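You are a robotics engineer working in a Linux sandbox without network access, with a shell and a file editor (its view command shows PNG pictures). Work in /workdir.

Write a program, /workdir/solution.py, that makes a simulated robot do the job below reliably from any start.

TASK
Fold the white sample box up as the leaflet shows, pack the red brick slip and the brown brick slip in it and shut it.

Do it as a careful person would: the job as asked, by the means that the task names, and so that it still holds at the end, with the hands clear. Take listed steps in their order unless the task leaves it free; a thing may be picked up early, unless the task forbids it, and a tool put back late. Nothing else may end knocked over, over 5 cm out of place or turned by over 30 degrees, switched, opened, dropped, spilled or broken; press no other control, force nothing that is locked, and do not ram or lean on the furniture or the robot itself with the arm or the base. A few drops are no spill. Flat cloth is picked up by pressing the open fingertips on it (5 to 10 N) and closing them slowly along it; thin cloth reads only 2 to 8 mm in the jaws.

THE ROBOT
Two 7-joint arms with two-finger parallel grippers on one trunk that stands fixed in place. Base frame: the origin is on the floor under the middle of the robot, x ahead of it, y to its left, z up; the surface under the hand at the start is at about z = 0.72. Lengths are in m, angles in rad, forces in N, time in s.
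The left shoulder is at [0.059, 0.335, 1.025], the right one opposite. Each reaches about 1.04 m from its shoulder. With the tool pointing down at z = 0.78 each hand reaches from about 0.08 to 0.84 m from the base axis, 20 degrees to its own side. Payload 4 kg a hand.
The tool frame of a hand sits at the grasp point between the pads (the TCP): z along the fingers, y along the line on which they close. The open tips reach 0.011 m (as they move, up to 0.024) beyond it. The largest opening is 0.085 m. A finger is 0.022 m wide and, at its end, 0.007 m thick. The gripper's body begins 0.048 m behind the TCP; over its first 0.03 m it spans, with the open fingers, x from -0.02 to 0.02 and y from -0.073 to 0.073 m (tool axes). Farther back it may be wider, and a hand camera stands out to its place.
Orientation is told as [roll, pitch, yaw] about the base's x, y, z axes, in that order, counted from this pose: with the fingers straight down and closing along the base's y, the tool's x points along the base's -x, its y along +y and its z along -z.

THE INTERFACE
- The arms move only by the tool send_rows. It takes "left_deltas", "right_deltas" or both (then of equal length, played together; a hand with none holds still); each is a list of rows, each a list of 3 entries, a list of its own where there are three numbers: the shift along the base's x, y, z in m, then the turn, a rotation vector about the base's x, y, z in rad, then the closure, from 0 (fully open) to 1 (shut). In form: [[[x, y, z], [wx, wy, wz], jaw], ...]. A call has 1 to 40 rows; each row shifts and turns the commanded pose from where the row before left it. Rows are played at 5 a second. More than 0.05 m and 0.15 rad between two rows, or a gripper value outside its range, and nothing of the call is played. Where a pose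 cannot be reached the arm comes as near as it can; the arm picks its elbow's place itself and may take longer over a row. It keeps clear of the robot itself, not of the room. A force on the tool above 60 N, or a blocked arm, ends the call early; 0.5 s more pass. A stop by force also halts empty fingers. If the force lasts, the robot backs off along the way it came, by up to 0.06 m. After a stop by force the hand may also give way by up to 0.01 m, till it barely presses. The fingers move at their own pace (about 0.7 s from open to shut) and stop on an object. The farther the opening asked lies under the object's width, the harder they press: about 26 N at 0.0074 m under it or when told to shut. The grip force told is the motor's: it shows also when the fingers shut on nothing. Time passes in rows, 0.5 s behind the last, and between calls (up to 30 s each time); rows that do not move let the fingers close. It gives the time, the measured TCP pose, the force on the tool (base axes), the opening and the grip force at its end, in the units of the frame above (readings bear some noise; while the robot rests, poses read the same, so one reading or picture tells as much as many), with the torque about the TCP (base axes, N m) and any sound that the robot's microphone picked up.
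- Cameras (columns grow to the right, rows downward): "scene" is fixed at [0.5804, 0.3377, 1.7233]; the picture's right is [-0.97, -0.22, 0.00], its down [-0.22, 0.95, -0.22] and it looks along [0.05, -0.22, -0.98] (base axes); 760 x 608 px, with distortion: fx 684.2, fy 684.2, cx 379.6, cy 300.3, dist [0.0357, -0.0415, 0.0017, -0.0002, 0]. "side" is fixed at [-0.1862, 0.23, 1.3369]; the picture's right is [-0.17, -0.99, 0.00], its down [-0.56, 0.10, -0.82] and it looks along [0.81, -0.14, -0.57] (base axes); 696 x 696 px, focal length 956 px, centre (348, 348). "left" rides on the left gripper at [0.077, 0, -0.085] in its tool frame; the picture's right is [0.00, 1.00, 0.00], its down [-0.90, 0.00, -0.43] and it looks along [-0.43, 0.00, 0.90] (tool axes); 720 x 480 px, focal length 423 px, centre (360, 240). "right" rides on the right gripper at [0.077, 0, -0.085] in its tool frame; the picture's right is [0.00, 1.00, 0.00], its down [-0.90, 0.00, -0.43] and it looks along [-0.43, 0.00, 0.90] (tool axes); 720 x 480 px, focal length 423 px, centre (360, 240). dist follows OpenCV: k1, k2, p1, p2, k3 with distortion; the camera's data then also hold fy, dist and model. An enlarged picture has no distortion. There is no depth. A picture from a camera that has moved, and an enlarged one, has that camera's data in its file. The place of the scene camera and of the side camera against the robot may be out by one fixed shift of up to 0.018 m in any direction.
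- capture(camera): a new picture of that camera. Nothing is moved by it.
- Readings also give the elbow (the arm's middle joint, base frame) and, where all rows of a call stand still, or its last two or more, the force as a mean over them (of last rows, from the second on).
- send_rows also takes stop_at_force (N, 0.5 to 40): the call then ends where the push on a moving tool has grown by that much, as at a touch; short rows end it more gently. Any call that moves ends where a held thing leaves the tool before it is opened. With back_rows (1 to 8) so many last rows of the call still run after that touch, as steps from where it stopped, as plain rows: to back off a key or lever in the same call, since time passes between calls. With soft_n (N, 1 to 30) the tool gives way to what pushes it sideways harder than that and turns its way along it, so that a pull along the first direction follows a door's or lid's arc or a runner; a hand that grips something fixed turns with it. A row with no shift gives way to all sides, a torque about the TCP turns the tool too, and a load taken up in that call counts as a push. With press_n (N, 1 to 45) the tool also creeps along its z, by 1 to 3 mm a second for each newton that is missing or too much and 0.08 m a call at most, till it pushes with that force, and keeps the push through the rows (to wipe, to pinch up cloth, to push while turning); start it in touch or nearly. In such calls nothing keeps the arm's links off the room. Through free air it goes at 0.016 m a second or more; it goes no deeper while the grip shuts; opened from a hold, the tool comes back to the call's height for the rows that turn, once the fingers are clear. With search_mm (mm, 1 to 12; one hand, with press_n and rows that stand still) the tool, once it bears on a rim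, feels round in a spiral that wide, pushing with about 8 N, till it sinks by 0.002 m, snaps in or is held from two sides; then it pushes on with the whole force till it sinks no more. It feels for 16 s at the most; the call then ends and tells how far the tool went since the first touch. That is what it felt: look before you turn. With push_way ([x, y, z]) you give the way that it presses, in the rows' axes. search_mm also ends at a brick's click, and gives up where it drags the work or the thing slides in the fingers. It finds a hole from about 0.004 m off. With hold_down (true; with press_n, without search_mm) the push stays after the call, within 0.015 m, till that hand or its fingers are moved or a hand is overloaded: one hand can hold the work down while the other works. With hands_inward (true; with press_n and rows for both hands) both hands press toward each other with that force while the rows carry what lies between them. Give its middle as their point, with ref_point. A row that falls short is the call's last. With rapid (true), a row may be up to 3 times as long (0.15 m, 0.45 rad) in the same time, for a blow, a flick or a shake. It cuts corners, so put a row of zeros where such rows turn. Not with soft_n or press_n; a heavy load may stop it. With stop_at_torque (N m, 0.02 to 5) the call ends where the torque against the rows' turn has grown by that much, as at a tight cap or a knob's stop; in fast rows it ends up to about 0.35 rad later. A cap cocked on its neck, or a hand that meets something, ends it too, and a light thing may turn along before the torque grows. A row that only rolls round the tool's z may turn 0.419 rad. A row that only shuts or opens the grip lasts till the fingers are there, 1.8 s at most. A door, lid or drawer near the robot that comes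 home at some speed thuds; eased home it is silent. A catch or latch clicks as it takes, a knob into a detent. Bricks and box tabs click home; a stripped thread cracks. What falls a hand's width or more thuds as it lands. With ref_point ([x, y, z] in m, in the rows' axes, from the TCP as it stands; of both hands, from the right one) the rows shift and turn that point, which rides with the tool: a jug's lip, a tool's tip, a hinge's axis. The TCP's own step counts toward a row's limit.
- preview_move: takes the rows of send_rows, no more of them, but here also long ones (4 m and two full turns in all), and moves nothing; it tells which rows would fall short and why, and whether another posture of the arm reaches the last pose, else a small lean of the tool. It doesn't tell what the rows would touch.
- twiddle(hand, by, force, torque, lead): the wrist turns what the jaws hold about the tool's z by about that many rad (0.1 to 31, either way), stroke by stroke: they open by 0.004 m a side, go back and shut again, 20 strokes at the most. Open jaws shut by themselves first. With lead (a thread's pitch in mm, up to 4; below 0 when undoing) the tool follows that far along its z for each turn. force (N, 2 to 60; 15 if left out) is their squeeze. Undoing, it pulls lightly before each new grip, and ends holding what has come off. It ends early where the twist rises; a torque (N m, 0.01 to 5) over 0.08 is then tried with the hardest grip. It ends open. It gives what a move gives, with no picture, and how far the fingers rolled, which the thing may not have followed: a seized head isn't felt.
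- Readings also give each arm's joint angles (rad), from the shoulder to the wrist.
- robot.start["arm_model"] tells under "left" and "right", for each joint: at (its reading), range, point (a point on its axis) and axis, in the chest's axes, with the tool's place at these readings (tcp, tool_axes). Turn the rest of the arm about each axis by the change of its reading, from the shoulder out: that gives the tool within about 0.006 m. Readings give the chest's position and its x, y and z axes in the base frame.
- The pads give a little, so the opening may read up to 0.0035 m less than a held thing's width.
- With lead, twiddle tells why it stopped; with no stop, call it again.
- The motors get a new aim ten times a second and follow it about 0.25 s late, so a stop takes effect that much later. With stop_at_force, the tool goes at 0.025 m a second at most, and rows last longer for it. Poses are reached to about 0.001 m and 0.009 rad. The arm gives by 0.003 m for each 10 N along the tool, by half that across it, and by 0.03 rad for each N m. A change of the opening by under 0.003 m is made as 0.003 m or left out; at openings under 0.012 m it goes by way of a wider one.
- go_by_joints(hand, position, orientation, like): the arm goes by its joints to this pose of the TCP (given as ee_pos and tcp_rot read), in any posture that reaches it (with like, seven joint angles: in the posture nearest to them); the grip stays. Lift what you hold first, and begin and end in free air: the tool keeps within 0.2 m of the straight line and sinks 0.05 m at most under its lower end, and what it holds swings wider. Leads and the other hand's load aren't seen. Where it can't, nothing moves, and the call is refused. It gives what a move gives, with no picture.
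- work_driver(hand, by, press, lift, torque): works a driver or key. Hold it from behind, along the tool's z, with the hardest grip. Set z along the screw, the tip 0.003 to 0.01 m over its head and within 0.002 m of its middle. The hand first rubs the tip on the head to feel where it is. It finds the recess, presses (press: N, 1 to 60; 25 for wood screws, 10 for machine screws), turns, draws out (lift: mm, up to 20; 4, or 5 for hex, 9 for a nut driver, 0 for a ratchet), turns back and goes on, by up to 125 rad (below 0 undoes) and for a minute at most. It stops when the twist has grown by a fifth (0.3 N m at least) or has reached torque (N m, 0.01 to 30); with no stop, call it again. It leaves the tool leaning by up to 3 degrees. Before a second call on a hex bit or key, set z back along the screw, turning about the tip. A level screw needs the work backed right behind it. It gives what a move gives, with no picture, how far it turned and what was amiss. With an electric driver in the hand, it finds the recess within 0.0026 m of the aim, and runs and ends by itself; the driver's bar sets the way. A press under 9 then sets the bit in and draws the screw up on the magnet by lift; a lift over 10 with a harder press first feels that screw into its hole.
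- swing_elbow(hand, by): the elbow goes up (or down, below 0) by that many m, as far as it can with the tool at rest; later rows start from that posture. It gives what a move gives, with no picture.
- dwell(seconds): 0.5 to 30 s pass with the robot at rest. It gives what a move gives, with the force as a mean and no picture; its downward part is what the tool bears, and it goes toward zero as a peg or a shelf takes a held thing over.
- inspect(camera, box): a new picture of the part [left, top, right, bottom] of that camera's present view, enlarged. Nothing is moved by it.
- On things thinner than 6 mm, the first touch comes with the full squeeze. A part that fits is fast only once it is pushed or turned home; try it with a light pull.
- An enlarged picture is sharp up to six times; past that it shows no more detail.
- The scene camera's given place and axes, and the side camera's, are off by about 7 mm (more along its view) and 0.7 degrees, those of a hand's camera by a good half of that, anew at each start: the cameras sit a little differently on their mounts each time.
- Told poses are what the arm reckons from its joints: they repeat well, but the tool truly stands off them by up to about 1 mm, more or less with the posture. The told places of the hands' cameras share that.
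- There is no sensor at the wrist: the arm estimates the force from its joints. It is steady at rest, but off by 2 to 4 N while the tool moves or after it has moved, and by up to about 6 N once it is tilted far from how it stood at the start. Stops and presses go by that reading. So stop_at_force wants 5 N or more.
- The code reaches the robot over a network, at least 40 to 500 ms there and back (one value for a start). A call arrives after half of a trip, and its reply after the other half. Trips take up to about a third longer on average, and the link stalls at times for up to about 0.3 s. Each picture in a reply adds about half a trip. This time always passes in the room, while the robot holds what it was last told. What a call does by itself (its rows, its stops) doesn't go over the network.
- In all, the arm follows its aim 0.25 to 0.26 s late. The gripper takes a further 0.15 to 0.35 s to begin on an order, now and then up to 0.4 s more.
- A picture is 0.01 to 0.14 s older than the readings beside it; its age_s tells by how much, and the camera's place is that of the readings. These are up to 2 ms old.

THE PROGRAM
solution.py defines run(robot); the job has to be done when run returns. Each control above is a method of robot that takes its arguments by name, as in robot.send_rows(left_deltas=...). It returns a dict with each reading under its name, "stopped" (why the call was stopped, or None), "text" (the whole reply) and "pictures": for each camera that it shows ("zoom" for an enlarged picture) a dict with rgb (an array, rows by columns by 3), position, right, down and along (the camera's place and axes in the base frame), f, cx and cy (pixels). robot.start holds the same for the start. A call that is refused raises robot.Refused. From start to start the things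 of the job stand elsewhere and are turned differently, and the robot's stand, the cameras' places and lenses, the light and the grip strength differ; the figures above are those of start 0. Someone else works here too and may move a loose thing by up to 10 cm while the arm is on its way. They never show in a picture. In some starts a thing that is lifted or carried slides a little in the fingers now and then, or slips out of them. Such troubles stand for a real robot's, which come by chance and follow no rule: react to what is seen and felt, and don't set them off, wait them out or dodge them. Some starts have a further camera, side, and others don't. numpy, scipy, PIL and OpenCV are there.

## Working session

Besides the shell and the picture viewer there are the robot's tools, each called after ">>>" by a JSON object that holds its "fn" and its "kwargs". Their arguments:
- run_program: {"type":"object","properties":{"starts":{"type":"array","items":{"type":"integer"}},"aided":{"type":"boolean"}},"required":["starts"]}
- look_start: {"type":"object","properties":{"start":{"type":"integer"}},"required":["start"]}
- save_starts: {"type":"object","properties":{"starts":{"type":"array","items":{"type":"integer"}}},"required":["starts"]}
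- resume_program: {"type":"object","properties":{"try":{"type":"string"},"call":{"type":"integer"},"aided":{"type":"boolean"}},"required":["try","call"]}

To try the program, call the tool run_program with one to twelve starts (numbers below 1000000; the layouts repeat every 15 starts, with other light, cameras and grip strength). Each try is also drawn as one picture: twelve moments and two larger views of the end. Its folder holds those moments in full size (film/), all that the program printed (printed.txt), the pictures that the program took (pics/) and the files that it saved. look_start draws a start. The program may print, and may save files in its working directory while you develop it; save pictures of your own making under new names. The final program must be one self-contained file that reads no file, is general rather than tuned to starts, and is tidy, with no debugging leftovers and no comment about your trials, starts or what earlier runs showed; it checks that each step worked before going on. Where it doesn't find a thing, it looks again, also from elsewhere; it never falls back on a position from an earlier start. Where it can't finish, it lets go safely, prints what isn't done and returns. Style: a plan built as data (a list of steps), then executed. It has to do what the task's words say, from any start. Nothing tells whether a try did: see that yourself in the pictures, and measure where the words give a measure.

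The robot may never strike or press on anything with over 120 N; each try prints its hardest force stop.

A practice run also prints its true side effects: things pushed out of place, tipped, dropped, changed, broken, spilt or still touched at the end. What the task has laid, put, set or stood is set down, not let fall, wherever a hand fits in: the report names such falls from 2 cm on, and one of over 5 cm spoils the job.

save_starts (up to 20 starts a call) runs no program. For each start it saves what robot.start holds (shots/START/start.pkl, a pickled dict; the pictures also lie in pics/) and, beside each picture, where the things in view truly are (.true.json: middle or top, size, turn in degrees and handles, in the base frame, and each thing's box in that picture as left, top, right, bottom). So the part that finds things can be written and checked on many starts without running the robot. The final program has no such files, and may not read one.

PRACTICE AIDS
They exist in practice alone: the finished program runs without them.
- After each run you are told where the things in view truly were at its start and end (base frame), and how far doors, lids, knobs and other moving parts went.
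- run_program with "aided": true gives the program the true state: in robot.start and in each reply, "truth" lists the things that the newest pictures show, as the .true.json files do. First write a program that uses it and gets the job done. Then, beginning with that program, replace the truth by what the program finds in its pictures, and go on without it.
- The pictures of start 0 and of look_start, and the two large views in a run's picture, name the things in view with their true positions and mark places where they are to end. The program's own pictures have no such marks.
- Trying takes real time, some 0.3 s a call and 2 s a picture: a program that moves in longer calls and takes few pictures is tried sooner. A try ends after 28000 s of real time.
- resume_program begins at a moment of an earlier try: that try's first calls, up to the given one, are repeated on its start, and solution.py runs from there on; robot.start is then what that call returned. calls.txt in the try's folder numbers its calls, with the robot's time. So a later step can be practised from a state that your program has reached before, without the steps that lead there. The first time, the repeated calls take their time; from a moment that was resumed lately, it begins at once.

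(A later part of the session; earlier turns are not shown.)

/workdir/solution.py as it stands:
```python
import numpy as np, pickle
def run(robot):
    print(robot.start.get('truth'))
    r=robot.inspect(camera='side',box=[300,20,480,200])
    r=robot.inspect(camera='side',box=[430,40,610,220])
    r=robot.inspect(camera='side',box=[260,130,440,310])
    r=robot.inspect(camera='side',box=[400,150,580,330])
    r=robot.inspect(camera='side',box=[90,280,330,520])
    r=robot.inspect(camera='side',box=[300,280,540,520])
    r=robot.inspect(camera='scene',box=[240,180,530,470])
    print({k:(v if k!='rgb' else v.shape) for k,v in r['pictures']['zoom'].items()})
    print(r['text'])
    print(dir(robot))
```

View /workdir/v/a.png

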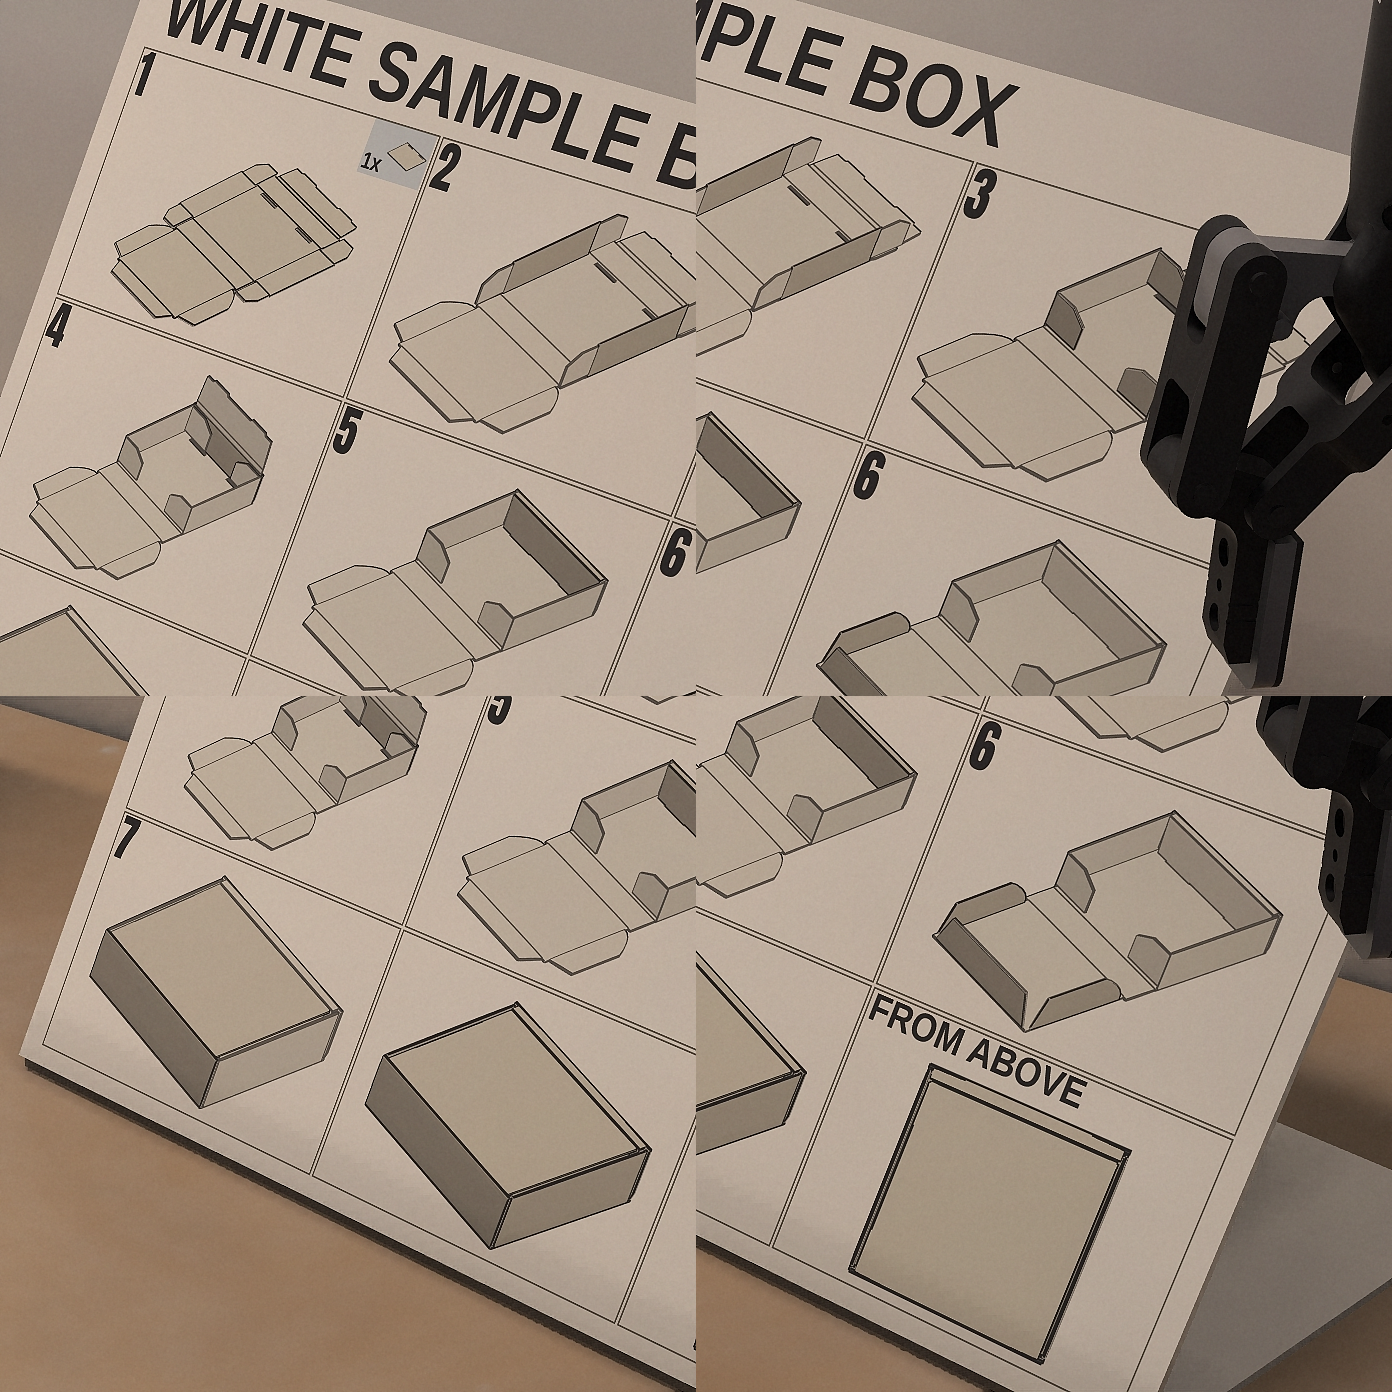

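View /workdir/v/b.png

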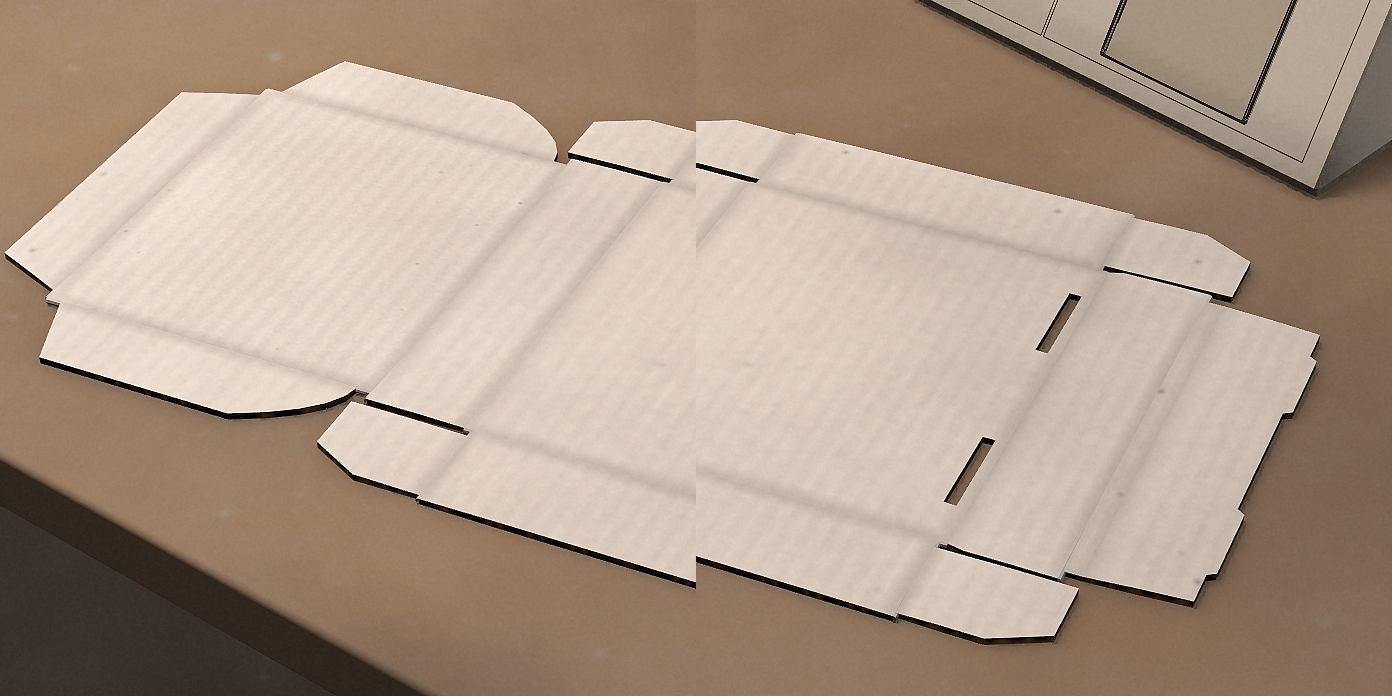

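```bash
cd /workdir; cat > dev/geo.py <<'E'
import pickle, numpy as np, json, collections
acc=collections.defaultdict(list)
poses={}
for i in range(15):
    s=pickle.load(open(f'shots/{i}/start.pkl','rb'))
    T={}
    for c in s['pictures']:
        for t in json.load(open(f'shots/{i}/pics/000_{c}.true.json'))['things']: T[t['name']]=t
    b=T['white sample box']
    # refine yaw from lid / inner wall centres
    d=np.array(T['white sample box lid']['centre'])-np.array(T['white sample box inner wall']['centre'])
    a=np.arctan2(d[1],d[0])-np.pi/2
    R=np.array([[np.cos(a),-np.sin(a),0],[np.sin(a),np.cos(a),0],[0,0,1]])
    o=np.array(b['centre'])
    poses[i]=(o[0],o[1],a)
    for n,t in T.items():
        if not n.startswith('white'): 
            print(i,n[:5],np.round(R.T@(np.array(t['centre'])-o)*1000)[:2],round((t['yaw']-np.degrees(a))%180),end=' | ')
            continue
        for k in('centre','pivot','top'):
            if k in t: acc[n,k].append(R.T@(np.array(t[k])-o))
        if 'handles' in t: acc[n,'h'].append(R.T@(np.array(t['handles'][0])-o))
        if 'axis' in t: acc[n,'axis'].append(R.T@np.array(t['axis'])/1000)
    print()
for k in sorted(acc): print(k,len(acc[k]),np.round(np.mean(acc[k],0)*1000,1))
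pickle.dump(poses,open('dev/poses.pkl','wb'))
E
python3 dev/geo.py
```

```text
0 red b [-175. -222.] 89 | 0 brown [  60. -272.] 158 | 0 leafl [326.  32.] 69 | 
1 red b [ -77. -216.] 97 | 1 brown [  47. -257.] 107 | 1 leafl [319.  58.] 82 | 
2 red b [ 109. -259.] 36 | 2 brown [ 199. -140.] 113 | 2 leafl [351. 110.] 119 | Traceback (most recent call last):
  File "/workdir/dev/geo.py", line 11, in <module>
    d=np.array(T['white sample box lid']['centre'])-np.array(T['white sample box inner wall']['centre'])
               ~^^^^^^^^^^^^^^^^^^^^^^^^
KeyError: 'white sample box lid'
```

```bash
cd /workdir; python3 - <<'E'
s=open('dev/geo.py').read()
s=s.replace("""    d=np.array(T['white sample box lid']['centre'])-np.array(T['white sample box inner wall']['centre'])
    a=np.arctan2(d[1],d[0])-np.pi/2
""","""    a=np.radians(b['yaw'])
""")
open('dev/geo.py','w').write(s)
E
python3 dev/geo.py
```

```text
0 red b [-174. -222.] 89 | 0 brown [  60. -272.] 158 | 0 leafl [326.  32.] 69 | 
1 red b [ -77. -216.] 97 | 1 brown [  48. -256.] 107 | 1 leafl [319.  60.] 82 | 
2 red b [ 110. -259.] 36 | 2 brown [ 200. -139.] 113 | 2 leafl [350. 113.] 119 | 
3 red b [ -30. -211.] 162 | 3 brown [ 157. -142.] 49 | 3 leafl [253. 175.] 105 | 
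4 red b [ -32. -202.] 1 | 4 brown [ 134. -158.] 35 | 
5 red b [  38. -230.] 77 | 5 brown [256. -93.] 148 | 
6 red b [-186. -193.] 36 | 6 brown [  52. -203.] 34 | 6 leafl [264.  85.] 84 | 
7 red b [-150. -166.] 36 | 7 brown [  17. -247.] 14 | 
8 red b [  40. -196.] 170 | 8 brown [ 211. -165.] 76 | 
9 red b [ -60. -212.] 73 | 9 brown [  89. -190.] 37 | 
10 red b [  93. -203.] 74 | 10 brown [239. -83.] 50 | 
11 red b [  65. -208.] 146 | 11 brown [ 308. -173.] 117 | 
12 red b [ -22. -306.] 168 | 12 brown [ 136. -266.] 138 | 12 leafl [355. -88.] 100 | 
13 red b [  -5. -227.] 128 | 13 brown [ 206. -166.] 22 | 13 leafl [317. 183.] 113 | 
14 red b [  -1. -230.] 83 | 14 brown [255. -42.] 82 | 
('white sample box', 'centre') 15 [0. 0. 0.]
('white sample box back wall', 'axis') 15 [1. 0. 0.]
('white sample box back wall', 'centre') 15 [-0.3 93.6  0. ]
('white sample box back wall', 'pivot') 15 [-0.1 73.8  0.1]
('white sample box front wall', 'axis') 15 [-1. -0.  0.]
('white sample box front wall', 'centre') 15 [  0.2 -93.9   0. ]
('white sample box front wall', 'pivot') 15 [  0.3 -74.2   0. ]
('white sample box inner wall', 'axis') 15 [-1. -0.  0.]
('white sample box inner wall', 'centre') 15 [   0.2 -139.2    0. ]
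('white sample box inner wall', 'h') 15 [   0.3 -150.3    0. ]
('white sample box inner wall', 'pivot') 15 [   0.3 -119.9    0. ]
('white sample box inside', 'top') 15 [-0.1  1.7  2. ]
('white sample box left back ear', 'axis') 15 [1. 0. 0.]
('white sample box left back ear', 'centre') 15 [-1.01e+02  9.26e+01  1.00e-01]
('white sample box left back ear', 'h') 15 [-9.31e+01  1.09e+02  1.00e-01]
('white sample box left back ear', 'pivot') 15 [-1.02e+02  7.04e+01  1.00e-01]
('white sample box left front ear', 'axis') 14 [-1. -0.  0.]
('white sample box left front ear', 'centre') 14 [-100.6  -95.2    0. ]
('white sample box left front ear', 'h') 14 [ -92.5 -113.2    0. ]
('white sample box left front ear', 'pivot') 14 [-101.6  -70.9    0. ]
('white sample box left lid wing', 'axis') 14 [-0.  1.  0.]
('white sample box left lid wing', 'centre') 14 [-92.1 184.4   0. ]
('white sample box left lid wing', 'h') 14 [-100.6  192.8    0. ]
('white sample box left lid wing', 'pivot') 14 [-77.5 182.    0. ]
('white sample box left side', 'axis') 15 [-0.  1.  0.]
('white sample box left side', 'centre') 15 [-101.2   -0.3    0. ]
('white sample box left side', 'pivot') 15 [-81.4  -0.5   0. ]
('white sample box lid', 'axis') 12 [1. 0. 0.]
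('white sample box lid', 'centre') 12 [ -0.7 182.2   0. ]
('white sample box lid', 'pivot') 12 [ -0.4 113.1   0. ]
('white sample box lid flap', 'axis') 3 [1. 0. 0.]
('white sample box lid flap', 'centre') 3 [ -0.7 266.2   0. ]
('white sample box lid flap', 'h') 3 [ -1.1 273.9   0. ]
('white sample box lid flap', 'pivot') 3 [ -0.9 251.2   0. ]
('white sample box right back ear', 'axis') 9 [1. 0. 0.]
('white sample box right back ear', 'centre') 9 [1.008e+02 9.300e+01 1.000e-01]
('white sample box right back ear', 'h') 9 [9.670e+01 1.091e+02 1.000e-01]
('white sample box right back ear', 'pivot') 9 [101.7  70.6   0. ]
('white sample box right front ear', 'axis') 14 [-1. -0.  0.]
('white sample box right front ear', 'centre') 14 [101.  -94.6   0. ]
('white sample box right front ear', 'h') 14 [  97.1 -113.     0. ]
('white sample box right front ear', 'pivot') 14 [101.9 -70.6   0. ]
('white sample box right lid wing', 'axis') 2 [-0. -1.  0.]
('white sample box right lid wing', 'centre') 2 [ 91.8 184.3   0. ]
('white sample box right lid wing', 'h') 2 [ 99.7 192.8   0. ]
('white sample box right lid wing', 'pivot') 2 [ 76.9 182.1   0. ]
('white sample box right side', 'axis') 15 [ 0. -1.  0.]
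('white sample box right side', 'centre') 15 [1.012e+02 1.000e-01 0.000e+00]
('white sample box right side', 'pivot') 15 [81.5 -0.1  0. ]
('white sample box wall top', 'axis') 15 [-1. -0.  0.]
('white sample box wall top', 'centre') 15 [   0.3 -116.8    0. ]
('white sample box wall top', 'pivot') 15 [   0.3 -113.1    0. ]
```

```bash
cd /workdir; cat > dev/lib0.py <<'E'
import numpy as np, pickle, time, json
from scipy.spatial.transform import Rotation as Rot, Slerp
R0=np.diag([-1.,1.,-1.])
def rpy(v): return Rot.from_euler('xyz',v).as_matrix()@R0
def rx(a): return Rot.from_euler('x',a,degrees=True).as_matrix()
def ry(a): return Rot.from_euler('y',a,degrees=True).as_matrix()
def rz(a): return Rot.from_euler('z',a,degrees=True).as_matrix()
def V(*a): return np.array(a,float)
class Arms:
    def __init__(s,robot):
        s.r=robot; s.last=robot.start; s.cmd={}; s.jaw={}; s.T={}
        for h in('left','right'):
            s.sync(h); s.jaw[h]=float(np.clip(1-s.last[h+'_width']/0.085,0,1))
        s.note(robot.start)
    def note(s,r):
        for t in r.get('truth') or []: s.T[t['name'].replace('white sample box ','')]=t
    def meas(s,h): return np.array(s.last[h+'_ee_pos']),rpy(s.last[h+'_tcp_rot'])
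    def force(s,h): return np.array(s.last[h+'_contact_force'])
    def sync(s,h): s.cmd[h]=s.meas(h)
    def rows(s,h,way,step=0.04,turn=0.14):
        p,R=s.cmd[h]; j=s.jaw[h]; out=[]
        for w in way:
            q,Q=w[0],w[1]; jj=w[2] if len(w)>2 and w[2] is not None else j
            st=w[3] if len(w)>3 else step
            rv=Rot.from_matrix(Q@R.T).as_rotvec()
            n=int(max(1,np.ceil(np.linalg.norm(q-p)/st-1e-9),np.ceil(np.linalg.norm(rv)/turn)))
            out+=[[((q-p)/n).tolist(),(rv/n).tolist(),float(jj)] for _ in range(n)]
            p,R,j=q,Q,jj
        return out,(p,R),j
    def go(s,left=None,right=None,step=0.04,**kw):
        rows={}
        for h,w in(('left',left),('right',right)):
            if w is not None: rows[h],s.cmd[h],s.jaw[h]=s.rows(h,w,step)
        n=max(map(len,rows.values()))
        for h in rows: rows[h]+=[[[0,0,0],[0,0,0],s.jaw[h]]]*(n-len(rows[h]))
        for i in range(0,n,40):
            s.last=s.r.send_rows(**{h+'_deltas':rows[h][i:i+40] for h in rows},**kw); s.note(s.last)
            if s.last['stopped']:
                print('STOPPED',s.last['stopped'])
                for h in rows: s.sync(h)
                break
        return s.last
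    def look(s,cam):
        r=s.r.capture(camera=cam); s.note(r); return r
    def ang(s): return {k:t['now'] for k,t in s.T.items() if 'now' in t and abs(t['now'])>0.5}
E
cat dev/lib0.py > solution.py; cat >> solution.py <<'E'
def run(robot):
    A=Arms(robot)
    b=A.T['white sample box']; o=V(*b['centre']); o[2]=0.72; B=rz(b['yaw'])
    W=lambda x,y,z:o+B@V(x,y,z)/1000
    t=time.time()
    A.go(right=[(V(0.4,-0.35,1.0),R0)])
    print(time.time()-t,A.last['text'],list(A.last['pictures']))
    R=B@ry(25.5)@R0
    for y in(200,60,-80):
        cam=W(0,y,260)
        A.go(left=[(cam-R@V(0.077,0,-0.085),R)])
        print(time.time()-t,A.last['left_ee_pos'],A.cmd['left'][0],list(A.last['pictures']),A.last['left_joint angles'])
        A.look('left')
        print(time.time()-t)
    A.go(left=[(V(0.45,0.1,0.9),R0,0)])
    A.look('side')
    A.go(left=[(V(0.45,0.1,0.9),R0,1)])
    A.look('side')
    A.go(left=[(V(0.45,0.1,0.9),rz(80)@R0,1)])
    A.look('side')
    print(A.last['text'])
E
```

```text
(no output)
```

>>> {"fn": "run_program", "kwargs": {"starts": [0], "aided": true}}

```text
start 0: the program ran to its end; ended at 16 s after 13 calls; force stops 0; side effects: none; picture: runs/003_start0/film.png
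truly, at the start (base frame, m): white sample box middle [0.588, 0.101, 0.721], turned -33.0 degrees; red brick slip middle [0.321, 0.01, 0.73], turned -124.0 degrees; white sample box inside top [0.589, 0.103, 0.723], turned -33.0 degrees; brown brick slip middle [0.49, -0.16, 0.73], turned 125.0 degrees; white sample box inner wall middle [0.512, -0.016, 0.721], turned to 0.0 degrees (shut 90.0, open 0.0); white sample box wall top middle [0.525, 0.003, 0.721], turned to 0.0 degrees (shut 90.0, open 0.0); white sample box right front ear middle [0.621, -0.033, 0.721], turned to 0.0 degrees (shut 90.0, open 0.0); white sample box front wall middle [0.537, 0.022, 0.721], turned to -0.0 degrees (shut 90.0, open 0.0); white sample box left front ear middle [0.452, 0.076, 0.721], turned to 0.0 degrees (shut 90.0, open 0.0); white sample box right side middle [0.673, 0.046, 0.721], turned to 0.0 degrees (shut 90.0, open 0.0); white sample box left back ear middle [0.554, 0.234, 0.721], turned to 0.0 degrees (shut 90.0, open 0.0); white sample box left side middle [0.503, 0.156, 0.721], turned to 0.0 degrees (shut 90.0, open 0.0); white sample box left lid wing middle [0.612, 0.306, 0.721], turned to 0.0 degrees (shut 90.0, open 0.0); white sample box back wall middle [0.639, 0.18, 0.721], turned to -0.0 degrees (shut 90.0, open 0.0); leaflet middle [0.879, -0.05, 0.853], turned -144.0 degrees; white sample box lid middle [0.687, 0.254, 0.721], turned to 0.0 degrees (shut 90.0, open 0.0)
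truly, at the end (base frame, m): white sample box middle [0.588, 0.101, 0.721], turned -33.0 degrees; red brick slip middle [0.321, 0.01, 0.73], turned -124.0 degrees; white sample box inside top [0.589, 0.103, 0.723], turned -33.0 degrees; brown brick slip middle [0.49, -0.16, 0.73], turned 125.0 degrees; white sample box left front ear middle [0.452, 0.076, 0.721], turned to 0.0 degrees (shut 90.0, open 0.0); white sample box left side middle [0.503, 0.156, 0.721], turned to 0.0 degrees (shut 90.0, open 0.0); white sample box wall top middle [0.525, 0.003, 0.721], turned to 0.0 degrees (shut 90.0, open 0.0); white sample box front wall middle [0.537, 0.022, 0.721], turned to -0.0 degrees (shut 90.0, open 0.0); white sample box inner wall middle [0.512, -0.016, 0.721], turned to 0.0 degrees (shut 90.0, open 0.0); white sample box left back ear middle [0.554, 0.234, 0.721], turned to 0.0 degrees (shut 90.0, open 0.0); white sample box back wall middle [0.639, 0.18, 0.721], turned to -0.0 degrees (shut 90.0, open 0.0); white sample box right front ear middle [0.621, -0.033, 0.721], turned to 0.0 degrees (shut 90.0, open 0.0); white sample box right side middle [0.673, 0.046, 0.721], turned to 0.0 degrees (shut 90.0, open 0.0); white sample box left lid wing middle [0.612, 0.306, 0.721], turned to 0.0 degrees (shut 90.0, open 0.0); white sample box lid middle [0.687, 0.254, 0.721], turned to 0.0 degrees (shut 90.0, open 0.0); white sample box right back ear middle [0.723, 0.124, 0.721], turned to 0.0 degrees (shut 90.0, open 0.0)
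truly, parts that move: white sample box inner wall turns from 90 (shut) to 0 (open) degrees: 0 at the start, 0 to 0 on the way, 0 at the end; white sample box wall top turns from 90 (shut) to 0 (open) degrees: 0 at the start, 0 to 0 on the way, 0 at the end; white sample box right front ear turns from 90 (shut) to 0 (open) degrees: 0 at the start, 0 to 0 on the way, 0 at the end; white sample box front wall turns from 90 (shut) to 0 (open) degrees: -0 at the start, -0 to -0 on the way, -0 at the end; white sample box left front ear turns from 90 (shut) to 0 (open) degrees: 0 at the start, 0 to 0 on the way, 0 at the end; white sample box right side turns from 90 (shut) to 0 (open) degrees: 0 at the start, 0 to 0 on the way, 0 at the end; white sample box left back ear turns from 90 (shut) to 0 (open) degrees: 0 at the start, 0 to 0 on the way, 0 at the end; white sample box left side turns from 90 (shut) to 0 (open) degrees: 0 at the start, 0 to 0 on the way, 0 at the end
2.359743595123291 time_s: 2.1
left_ee_pos: [0.473, 0.2685, 1.0527]
left_tcp_rot: [-0.002, 0.0, 0.0]
left_contact_force: [0.0, 0.8, 0.5]
left_ft_torque: [-0.13, 0.07, -0.02]
left_width: 0.0851
left_grip_force: 0.0
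left_joint angles: [-0.239, 0.312, -0.525, 1.51, 0.155, 1.363, 2.845]
left_elbow: [0.1811, 0.366, 1.4261]
right_ee_pos: [0.3992, -0.3504, 1.0003]
right_tcp_rot: [0.0, -0.003, -0.004]
right_contact_force: [-0.4, 1.2, -0.5]
right_ft_torque: [-0.16, 0.11, -0.14]
right_width: 0.0851
right_grip_force: 0.1
right_joint angles: [-0.611, 0.175, -0.635, 1.861, 0.113, 1.14, 3.075]
right_elbow: [0.1129, -0.375, 1.44]
right joints allow a turn about the tool's z of: [6.283, 0.0]
chest position: [-0.0, -0.0, 1.0248]
chest axes: [[1.0, -0.0001, 0.0], [0.0001, 1.0, 0.0], [0.0, 0.0, 1.0]] []
6.273608922958374 [0.6472, 0.2568, 0.9245] [0.72452479 0.25081243 0.8701309 ] [] [-0.042, 1.253, -1.346, 0.525, 1.223, 2.046, 3.065]
7.964421510696411
9.593259572982788 [0.5711, 0.1389, 0.9251] [0.64827532 0.13339855 0.8701309 ] [] [0.03, 1.175, -1.299, 0.848, 0.993, 1.93, 2.679]
10.582122325897217
12.070629358291626 [0.4939, 0.0215, 0.9244] [0.57202586 0.01598467 0.8701309 ] [] [0.218, 1.162, -1.309, 0.922, 0.913, 1.876, 2.41]
13.028190612792969
time_s: 15.8
left_ee_pos: [0.3731, 0.1047, 0.9546]
left_tcp_rot: [-0.047, -0.129, 1.571]
left_contact_force: [-1.8, 0.2, 0.3]
left_ft_torque: [0.0, -0.29, -0.02]
left_width: 0.0
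left_grip_force: 19.9
left_joint angles: [0.016, 0.522, -1.04, 1.778, 0.588, 1.236, 0.321]
left_elbow: [0.265, 0.335, 1.392]
right_ee_pos: [0.3998, -0.3498, 1.0003]
right_tcp_rot: [0.0, -0.002, -0.002]
right_contact_force: [-0.2, 0.7, 0.6]
right_ft_torque: [-0.18, 0.06, -0.11]
right_width: 0.0851
right_grip_force: 0.0
right_joint angles: [-0.607, 0.178, -0.635, 1.859, 0.117, 1.141, 3.07]
right_elbow: [0.1141, -0.376, 1.4401]
left joints allow a turn about the tool's z of: [3.316, -3.84]
chest position: [-0.0, -0.0, 1.0248]
chest axes: [[1.0, 0.0, 0.0], [0.0, 1.0, 0.0], [0.0, 0.0, 1.0]]
```

```bash
cd /workdir; ls runs/003_start0/pics | grep png; cat runs/003_start0/calls.txt; python3 -c "
import cv2,numpy as np,glob
f=sorted(glob.glob('runs/003_start0/pics/*left.png'))[1:]
g=sorted(glob.glob('runs/003_start0/pics/*side.png'))[1:]
ims=[cv2.imread(x) for x in f]
cv2.imwrite('v/a.png',np.vstack([np.hstack([cv2.resize(i,(600,400)) for i in ims]),np.hstack([cv2.imread(x)[:500,48:648] for x in g])]))
"
```

```text
000_left.png
000_right.png
000_scene.png
000_side.png
004_left.png
006_left.png
008_left.png
011_side.png
013_side.png
016_side.png
1 2.1 s send_rows
2 5.1 s send_rows
3 5.2 s capture
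4 6.6 s send_rows
5 6.6 s capture
6 8.0 s send_rows
7 8.1 s capture
8 10.6 s send_rows
9 10.7 s capture
10 13.2 s send_rows
11 13.2 s capture
12 15.8 s send_rows
13 15.9 s capture
```

View /workdir/v/a.png

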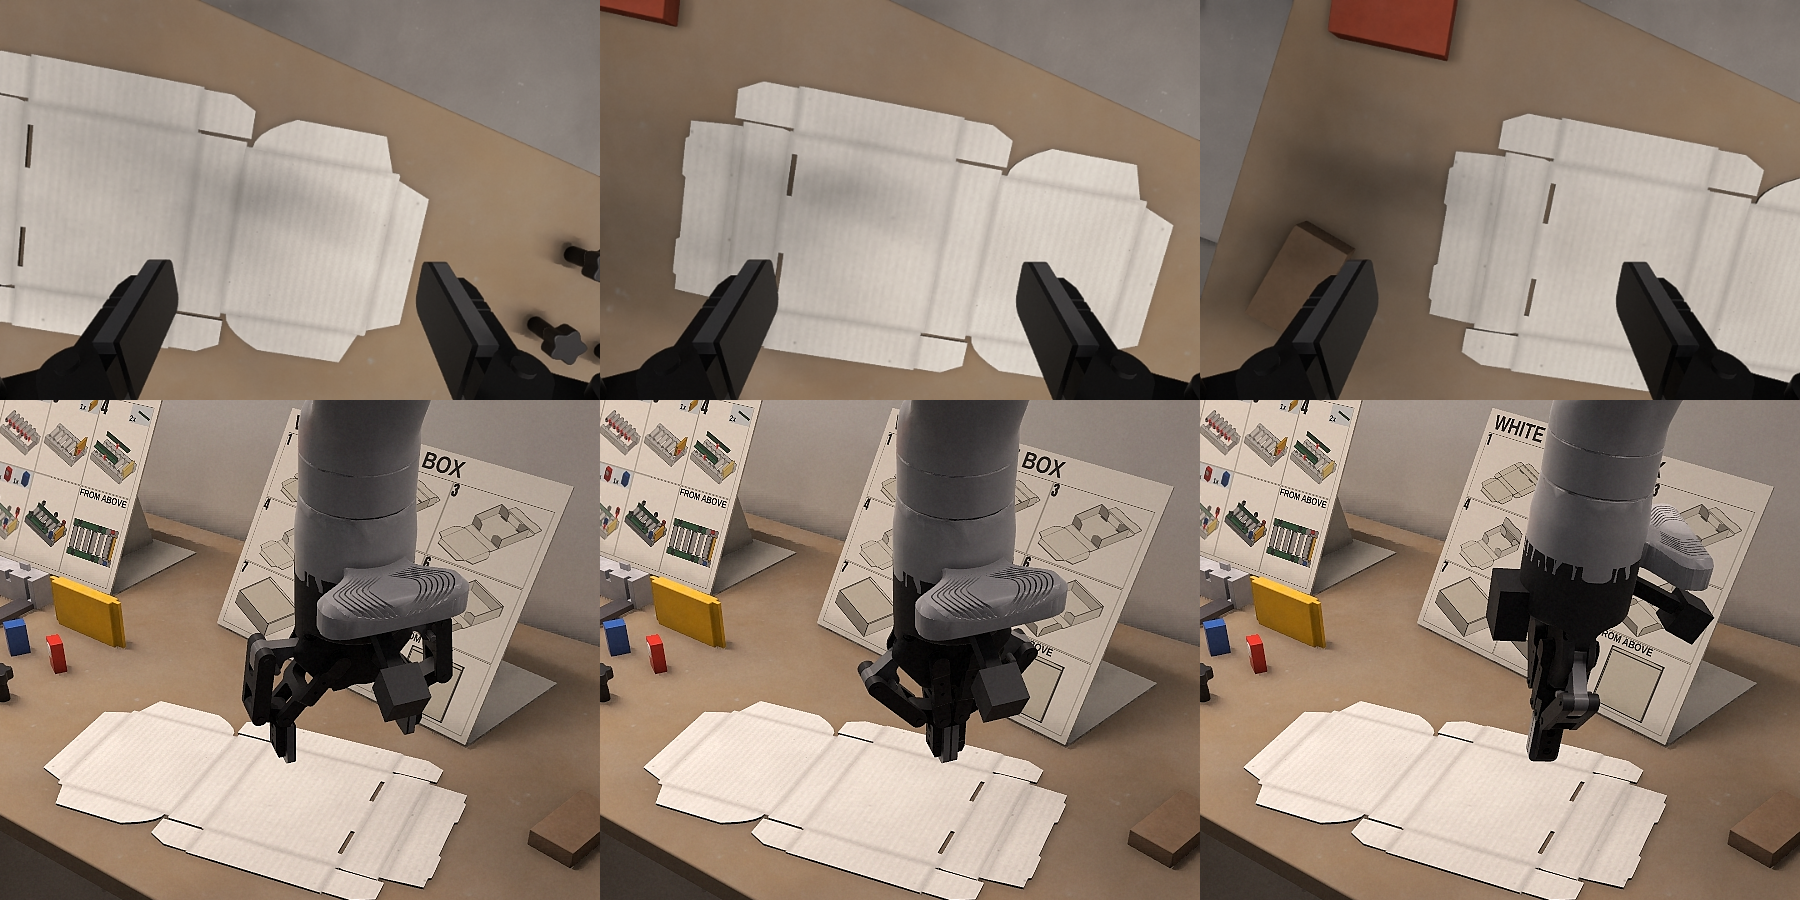

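```bash
cd /workdir; cat > dev/vis.py <<'E'
import numpy as np, cv2, json, glob
def load(path):
    c=json.load(open(path[:-4]+'.json')); c={k:(np.array(v) if isinstance(v,list) else v) for k,v in c.items()}
    c['rgb']=cv2.imread(path)[:,:,::-1]; return c
def project(c,P):
    d=np.asarray(P,float)-c['position']; z=d@c['along']; x=d@c['right']/z; y=d@c['down']/z
    if c.get('dist') is not None:
        k1,k2,p1,p2,k3=c['dist']; r=x*x+y*y; g=1+r*(k1+r*(k2+r*k3))
        x,y=x*g+2*p1*x*y+p2*(r+2*x*x),y*g+p1*(r+2*y*y)+2*p2*x*y
    return np.stack([c['cx']+c['f']*x,c['cy']+c.get('fy',c['f'])*y],-1)
def rect(c,o,a,xr,yr,z,s):
    # image: columns = box y, rows = box x
    X,Y=np.meshgrid(np.arange(xr[0],xr[1],1/s),np.arange(yr[0],yr[1],1/s),indexing='ij')
    P=np.stack([o[0]+(np.cos(a)*X-np.sin(a)*Y)/1000,o[1]+(np.sin(a)*X+np.cos(a)*Y)/1000,0*X+z],-1)
    uv=project(c,P).astype(np.float32)-0.5
    return cv2.remap(np.ascontiguousarray(c['rgb']),uv[...,0],uv[...,1],cv2.INTER_CUBIC)
E
python3 - <<'E'
import sys; sys.path.insert(0,'dev')
from vis import *
c=load('runs/003_start0/pics/006_left.png')
s=3.6
im=rect(c,(0.588,0.101),np.radians(-33),(-135,135),(-175,295),0.7228,s)[:,:,::-1].copy()
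for x in range(-130,131,10):
    r=int((x+135)*s); cv2.line(im,(0,r),(8,r),(0,255,0),1); cv2.putText(im,str(x),(10,r+4),0,0.35,(0,255,0),1)
for y in range(-170,291,10):
    r=int((y+175)*s); cv2.line(im,(r,0),(r,8),(0,255,0),1); cv2.putText(im,str(y),(r-10,20),0,0.35,(0,255,0),1)
    for x in range(-130,131,10): cv2.circle(im,(r,int((x+135)*s)),1,(255,0,0),-1)
cv2.imwrite('v/a.png',im)
E
```

```text
(no output)
```

View /workdir/v/a.png

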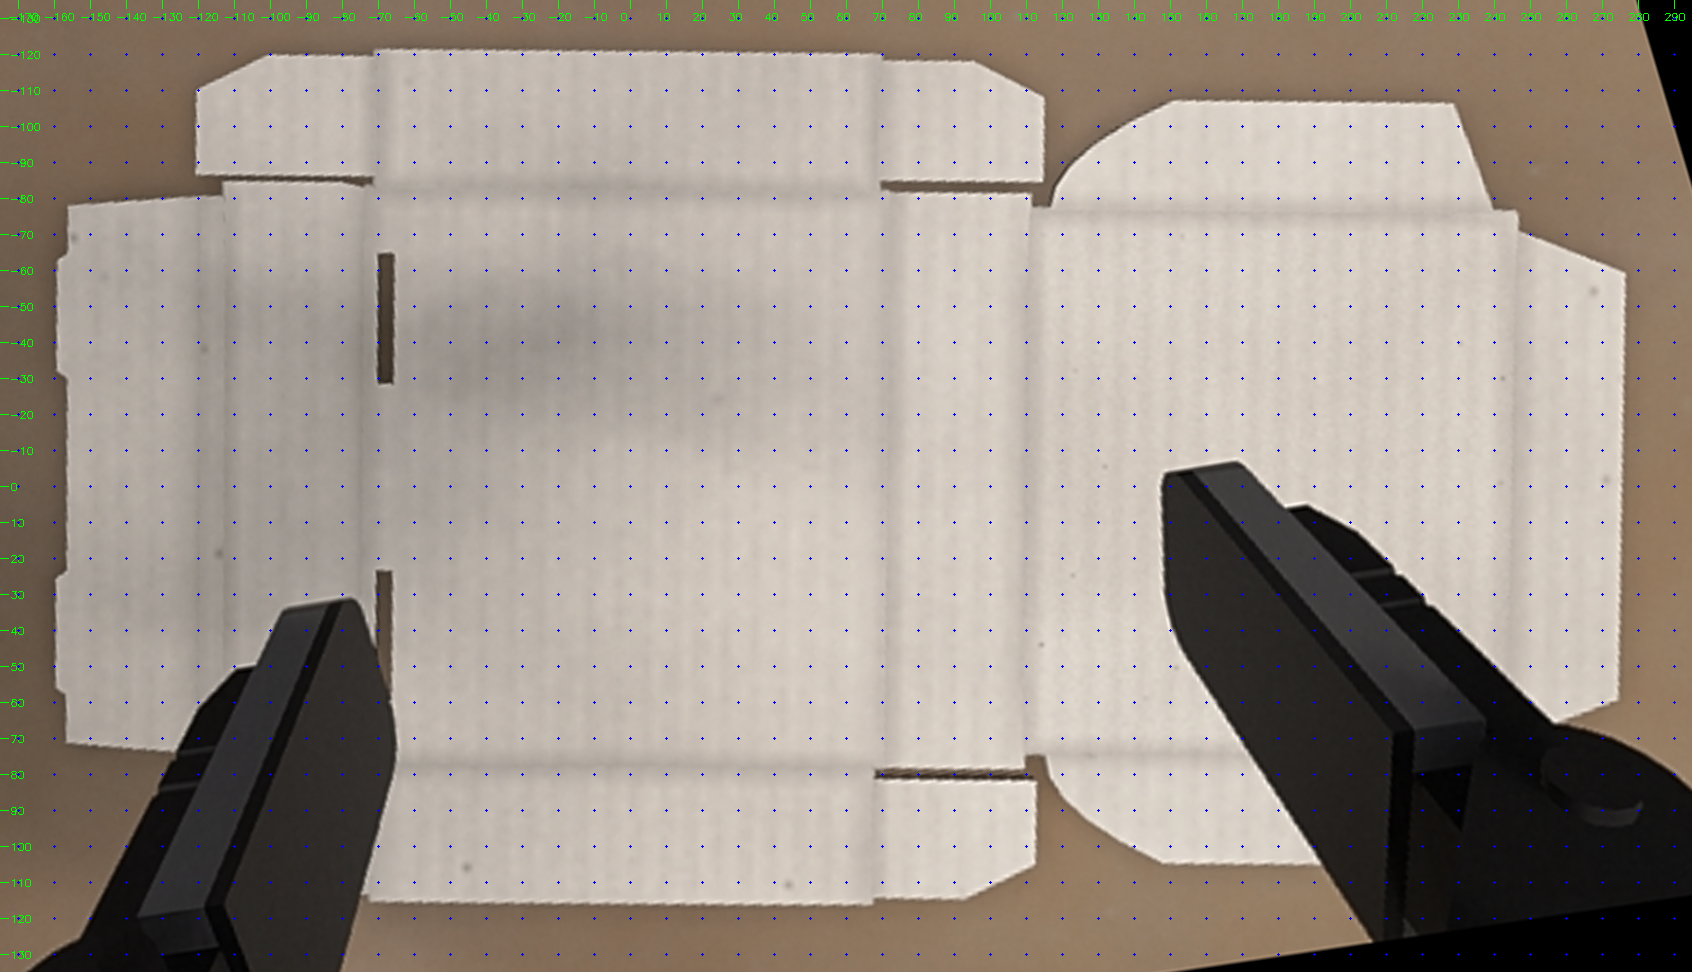

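```bash
cd /workdir; cat > dev/maps.py <<'E'
import sys; sys.path.insert(0,'dev')
from vis import *
import pickle
ims=[]
for i in range(15):
    s=pickle.load(open(f'shots/{i}/start.pkl','rb'))
    c=s['pictures']['scene']
    im=rect(c,(0,0),0,(100,1100),(-500,600),0.72,0.33)[::-1,::-1,::-1].copy()
    f=lambda x,y:(int((600-y)*0.33),int((1100-x)*0.33))
    for x in range(200,1100,100):
        for y in range(-400,600,100): cv2.circle(im,f(x,y),2 if (x==500 and y==0) else 1,(0,255,255),-1)
    for y in(335,-335): cv2.circle(im,f(59,y),int(720*0.33),(255,0,0),1)
    cv2.putText(im,str(i),(5,25),0,0.8,(0,255,0),2); ims.append(im)
cv2.imwrite('v/a.png',np.vstack([np.hstack(ims[i:i+5]) for i in range(0,15,5)]))
E
python3 dev/maps.py
```

```text
(no output)
```

View /workdir/v/a.png

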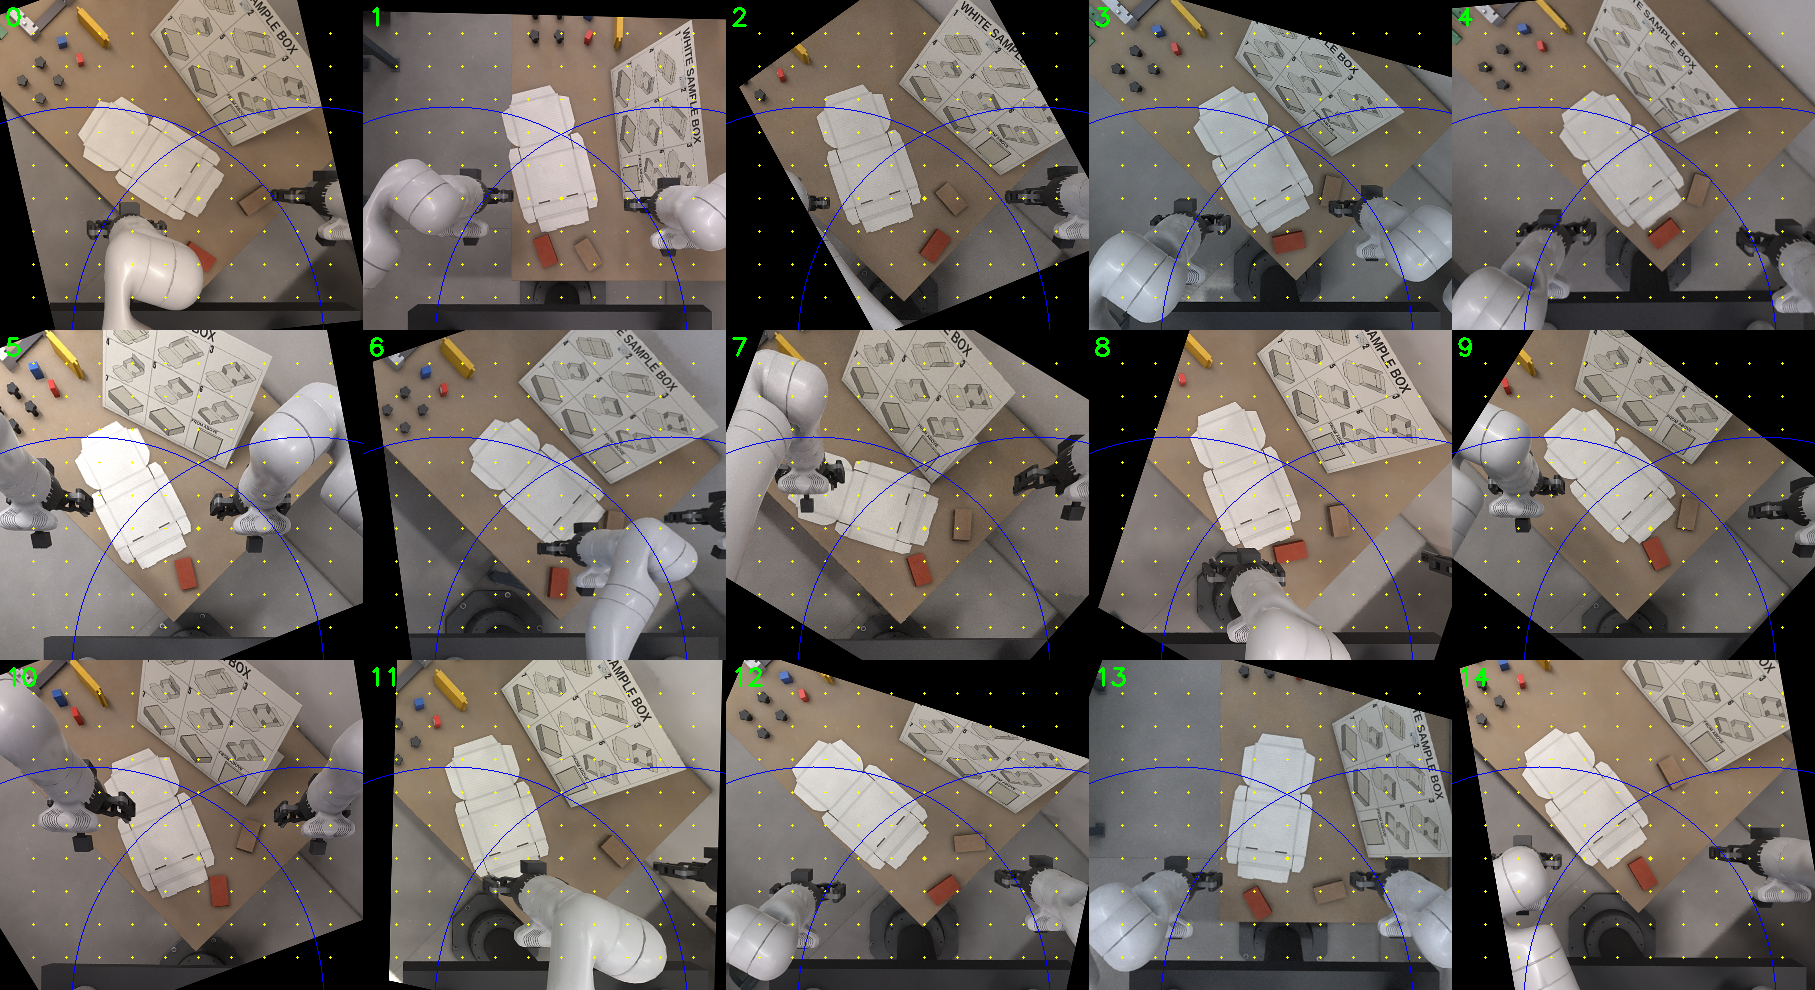

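```bash
cd /workdir; cat dev/lib0.py > solution.py; cat >> solution.py <<'E'
def run(robot):
    A=Arms(robot)
    b=A.T['white sample box']; o=V(*b['centre']); o[2]=0.72; B=rz(b['yaw'])
    W=lambda x,y,z:o+B@V(x,y,z)/1000
    Bx=lambda p:np.round(B.T@(p-o)*1000,1)
    TIP=0.024
    def tp(x,y,z,R,j=1,st=0.04): return (W(x,y,z)-R[:,2]*TIP,R,j,st)
    def rep(s,h):
        p,R=A.meas(h); print(s,h,'tip',Bx(p+R[:,2]*TIP),'cmd',Bx(A.cmd[h][0]+A.cmd[h][1][:,2]*TIP),'F',np.round(B.T@A.force(h),1),'q',A.last[h+'_joint angles'])
    def ang(s,cam='side'):
        A.look(cam); print(s,round(A.last['time_s'],1),A.ang())
    RL=B@rz(180)@R0
    RR=B@rx(30)@rz(90)@R0
    A.go(left=[(V(0.47,0.27,1.0),rz(70)@R0,1),tp(-140,30,60,RL)],right=[(V(0.5,-0.135,0.95),rz(30)@R0,1),tp(40,-40,40,RR)])
    rep('a','left');rep('a','right')
    A.go(right=[tp(40,-40,12,RR)],left=[tp(-140,30,8,RL)])
    rep('b','left');rep('b','right')
    A.go(right=[tp(40,-40,-5,RR,1,0.002)],stop_at_force=10); rep('hold','right')
    p,R=A.meas('right'); A.go(right=[(p-V(0,0,0.002),R)]); rep('hold','right')
    A.go(left=[tp(-140,30,-5,RL,1,0.001)],stop_at_force=6); rep('table','left')
    print(A.last['text'])
    p,R=A.meas('left'); zt=Bx(p+R[:,2]*TIP)[2]
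    for dz in (0,0.5,1,1.5,2):
        A.go(left=[tp(-140,30,zt+dz,RL)]*3); rep('up','left')
        if A.force('left')[2]<1.5: break
    z0=zt+dz+0.5
    A.go(left=[tp(-135,30,z0,RL)])
    for x in (-132,-131,-130):
        A.go(left=[tp(x,30,z0,RL)]*2); rep('in','left')
    for t in (10,20,30,45,60,75,90):
        a=np.radians(t)
        A.go(left=[tp(-81.5-39.5*np.cos(a)-11+2+(t>25)*3,30,min(z0+39.5*np.sin(a),28),RL,1,0.003)]); rep(t,'left'); ang(t)
    A.go(left=[tp(-120,30,28,RL)]); rep('rel','left'); ang('rel')
    for x in (-85,-80,-75,-70):
        A.go(left=[tp(x,30,28,RL,1,0.005)]); rep(x,'left'); ang(x)
        A.go(left=[tp(-120,30,28,RL,1,0.01)]); rep('rel','left'); ang('rel')
    robot.dwell(seconds=20); ang('wait')
E
```

```text
(no output)
```

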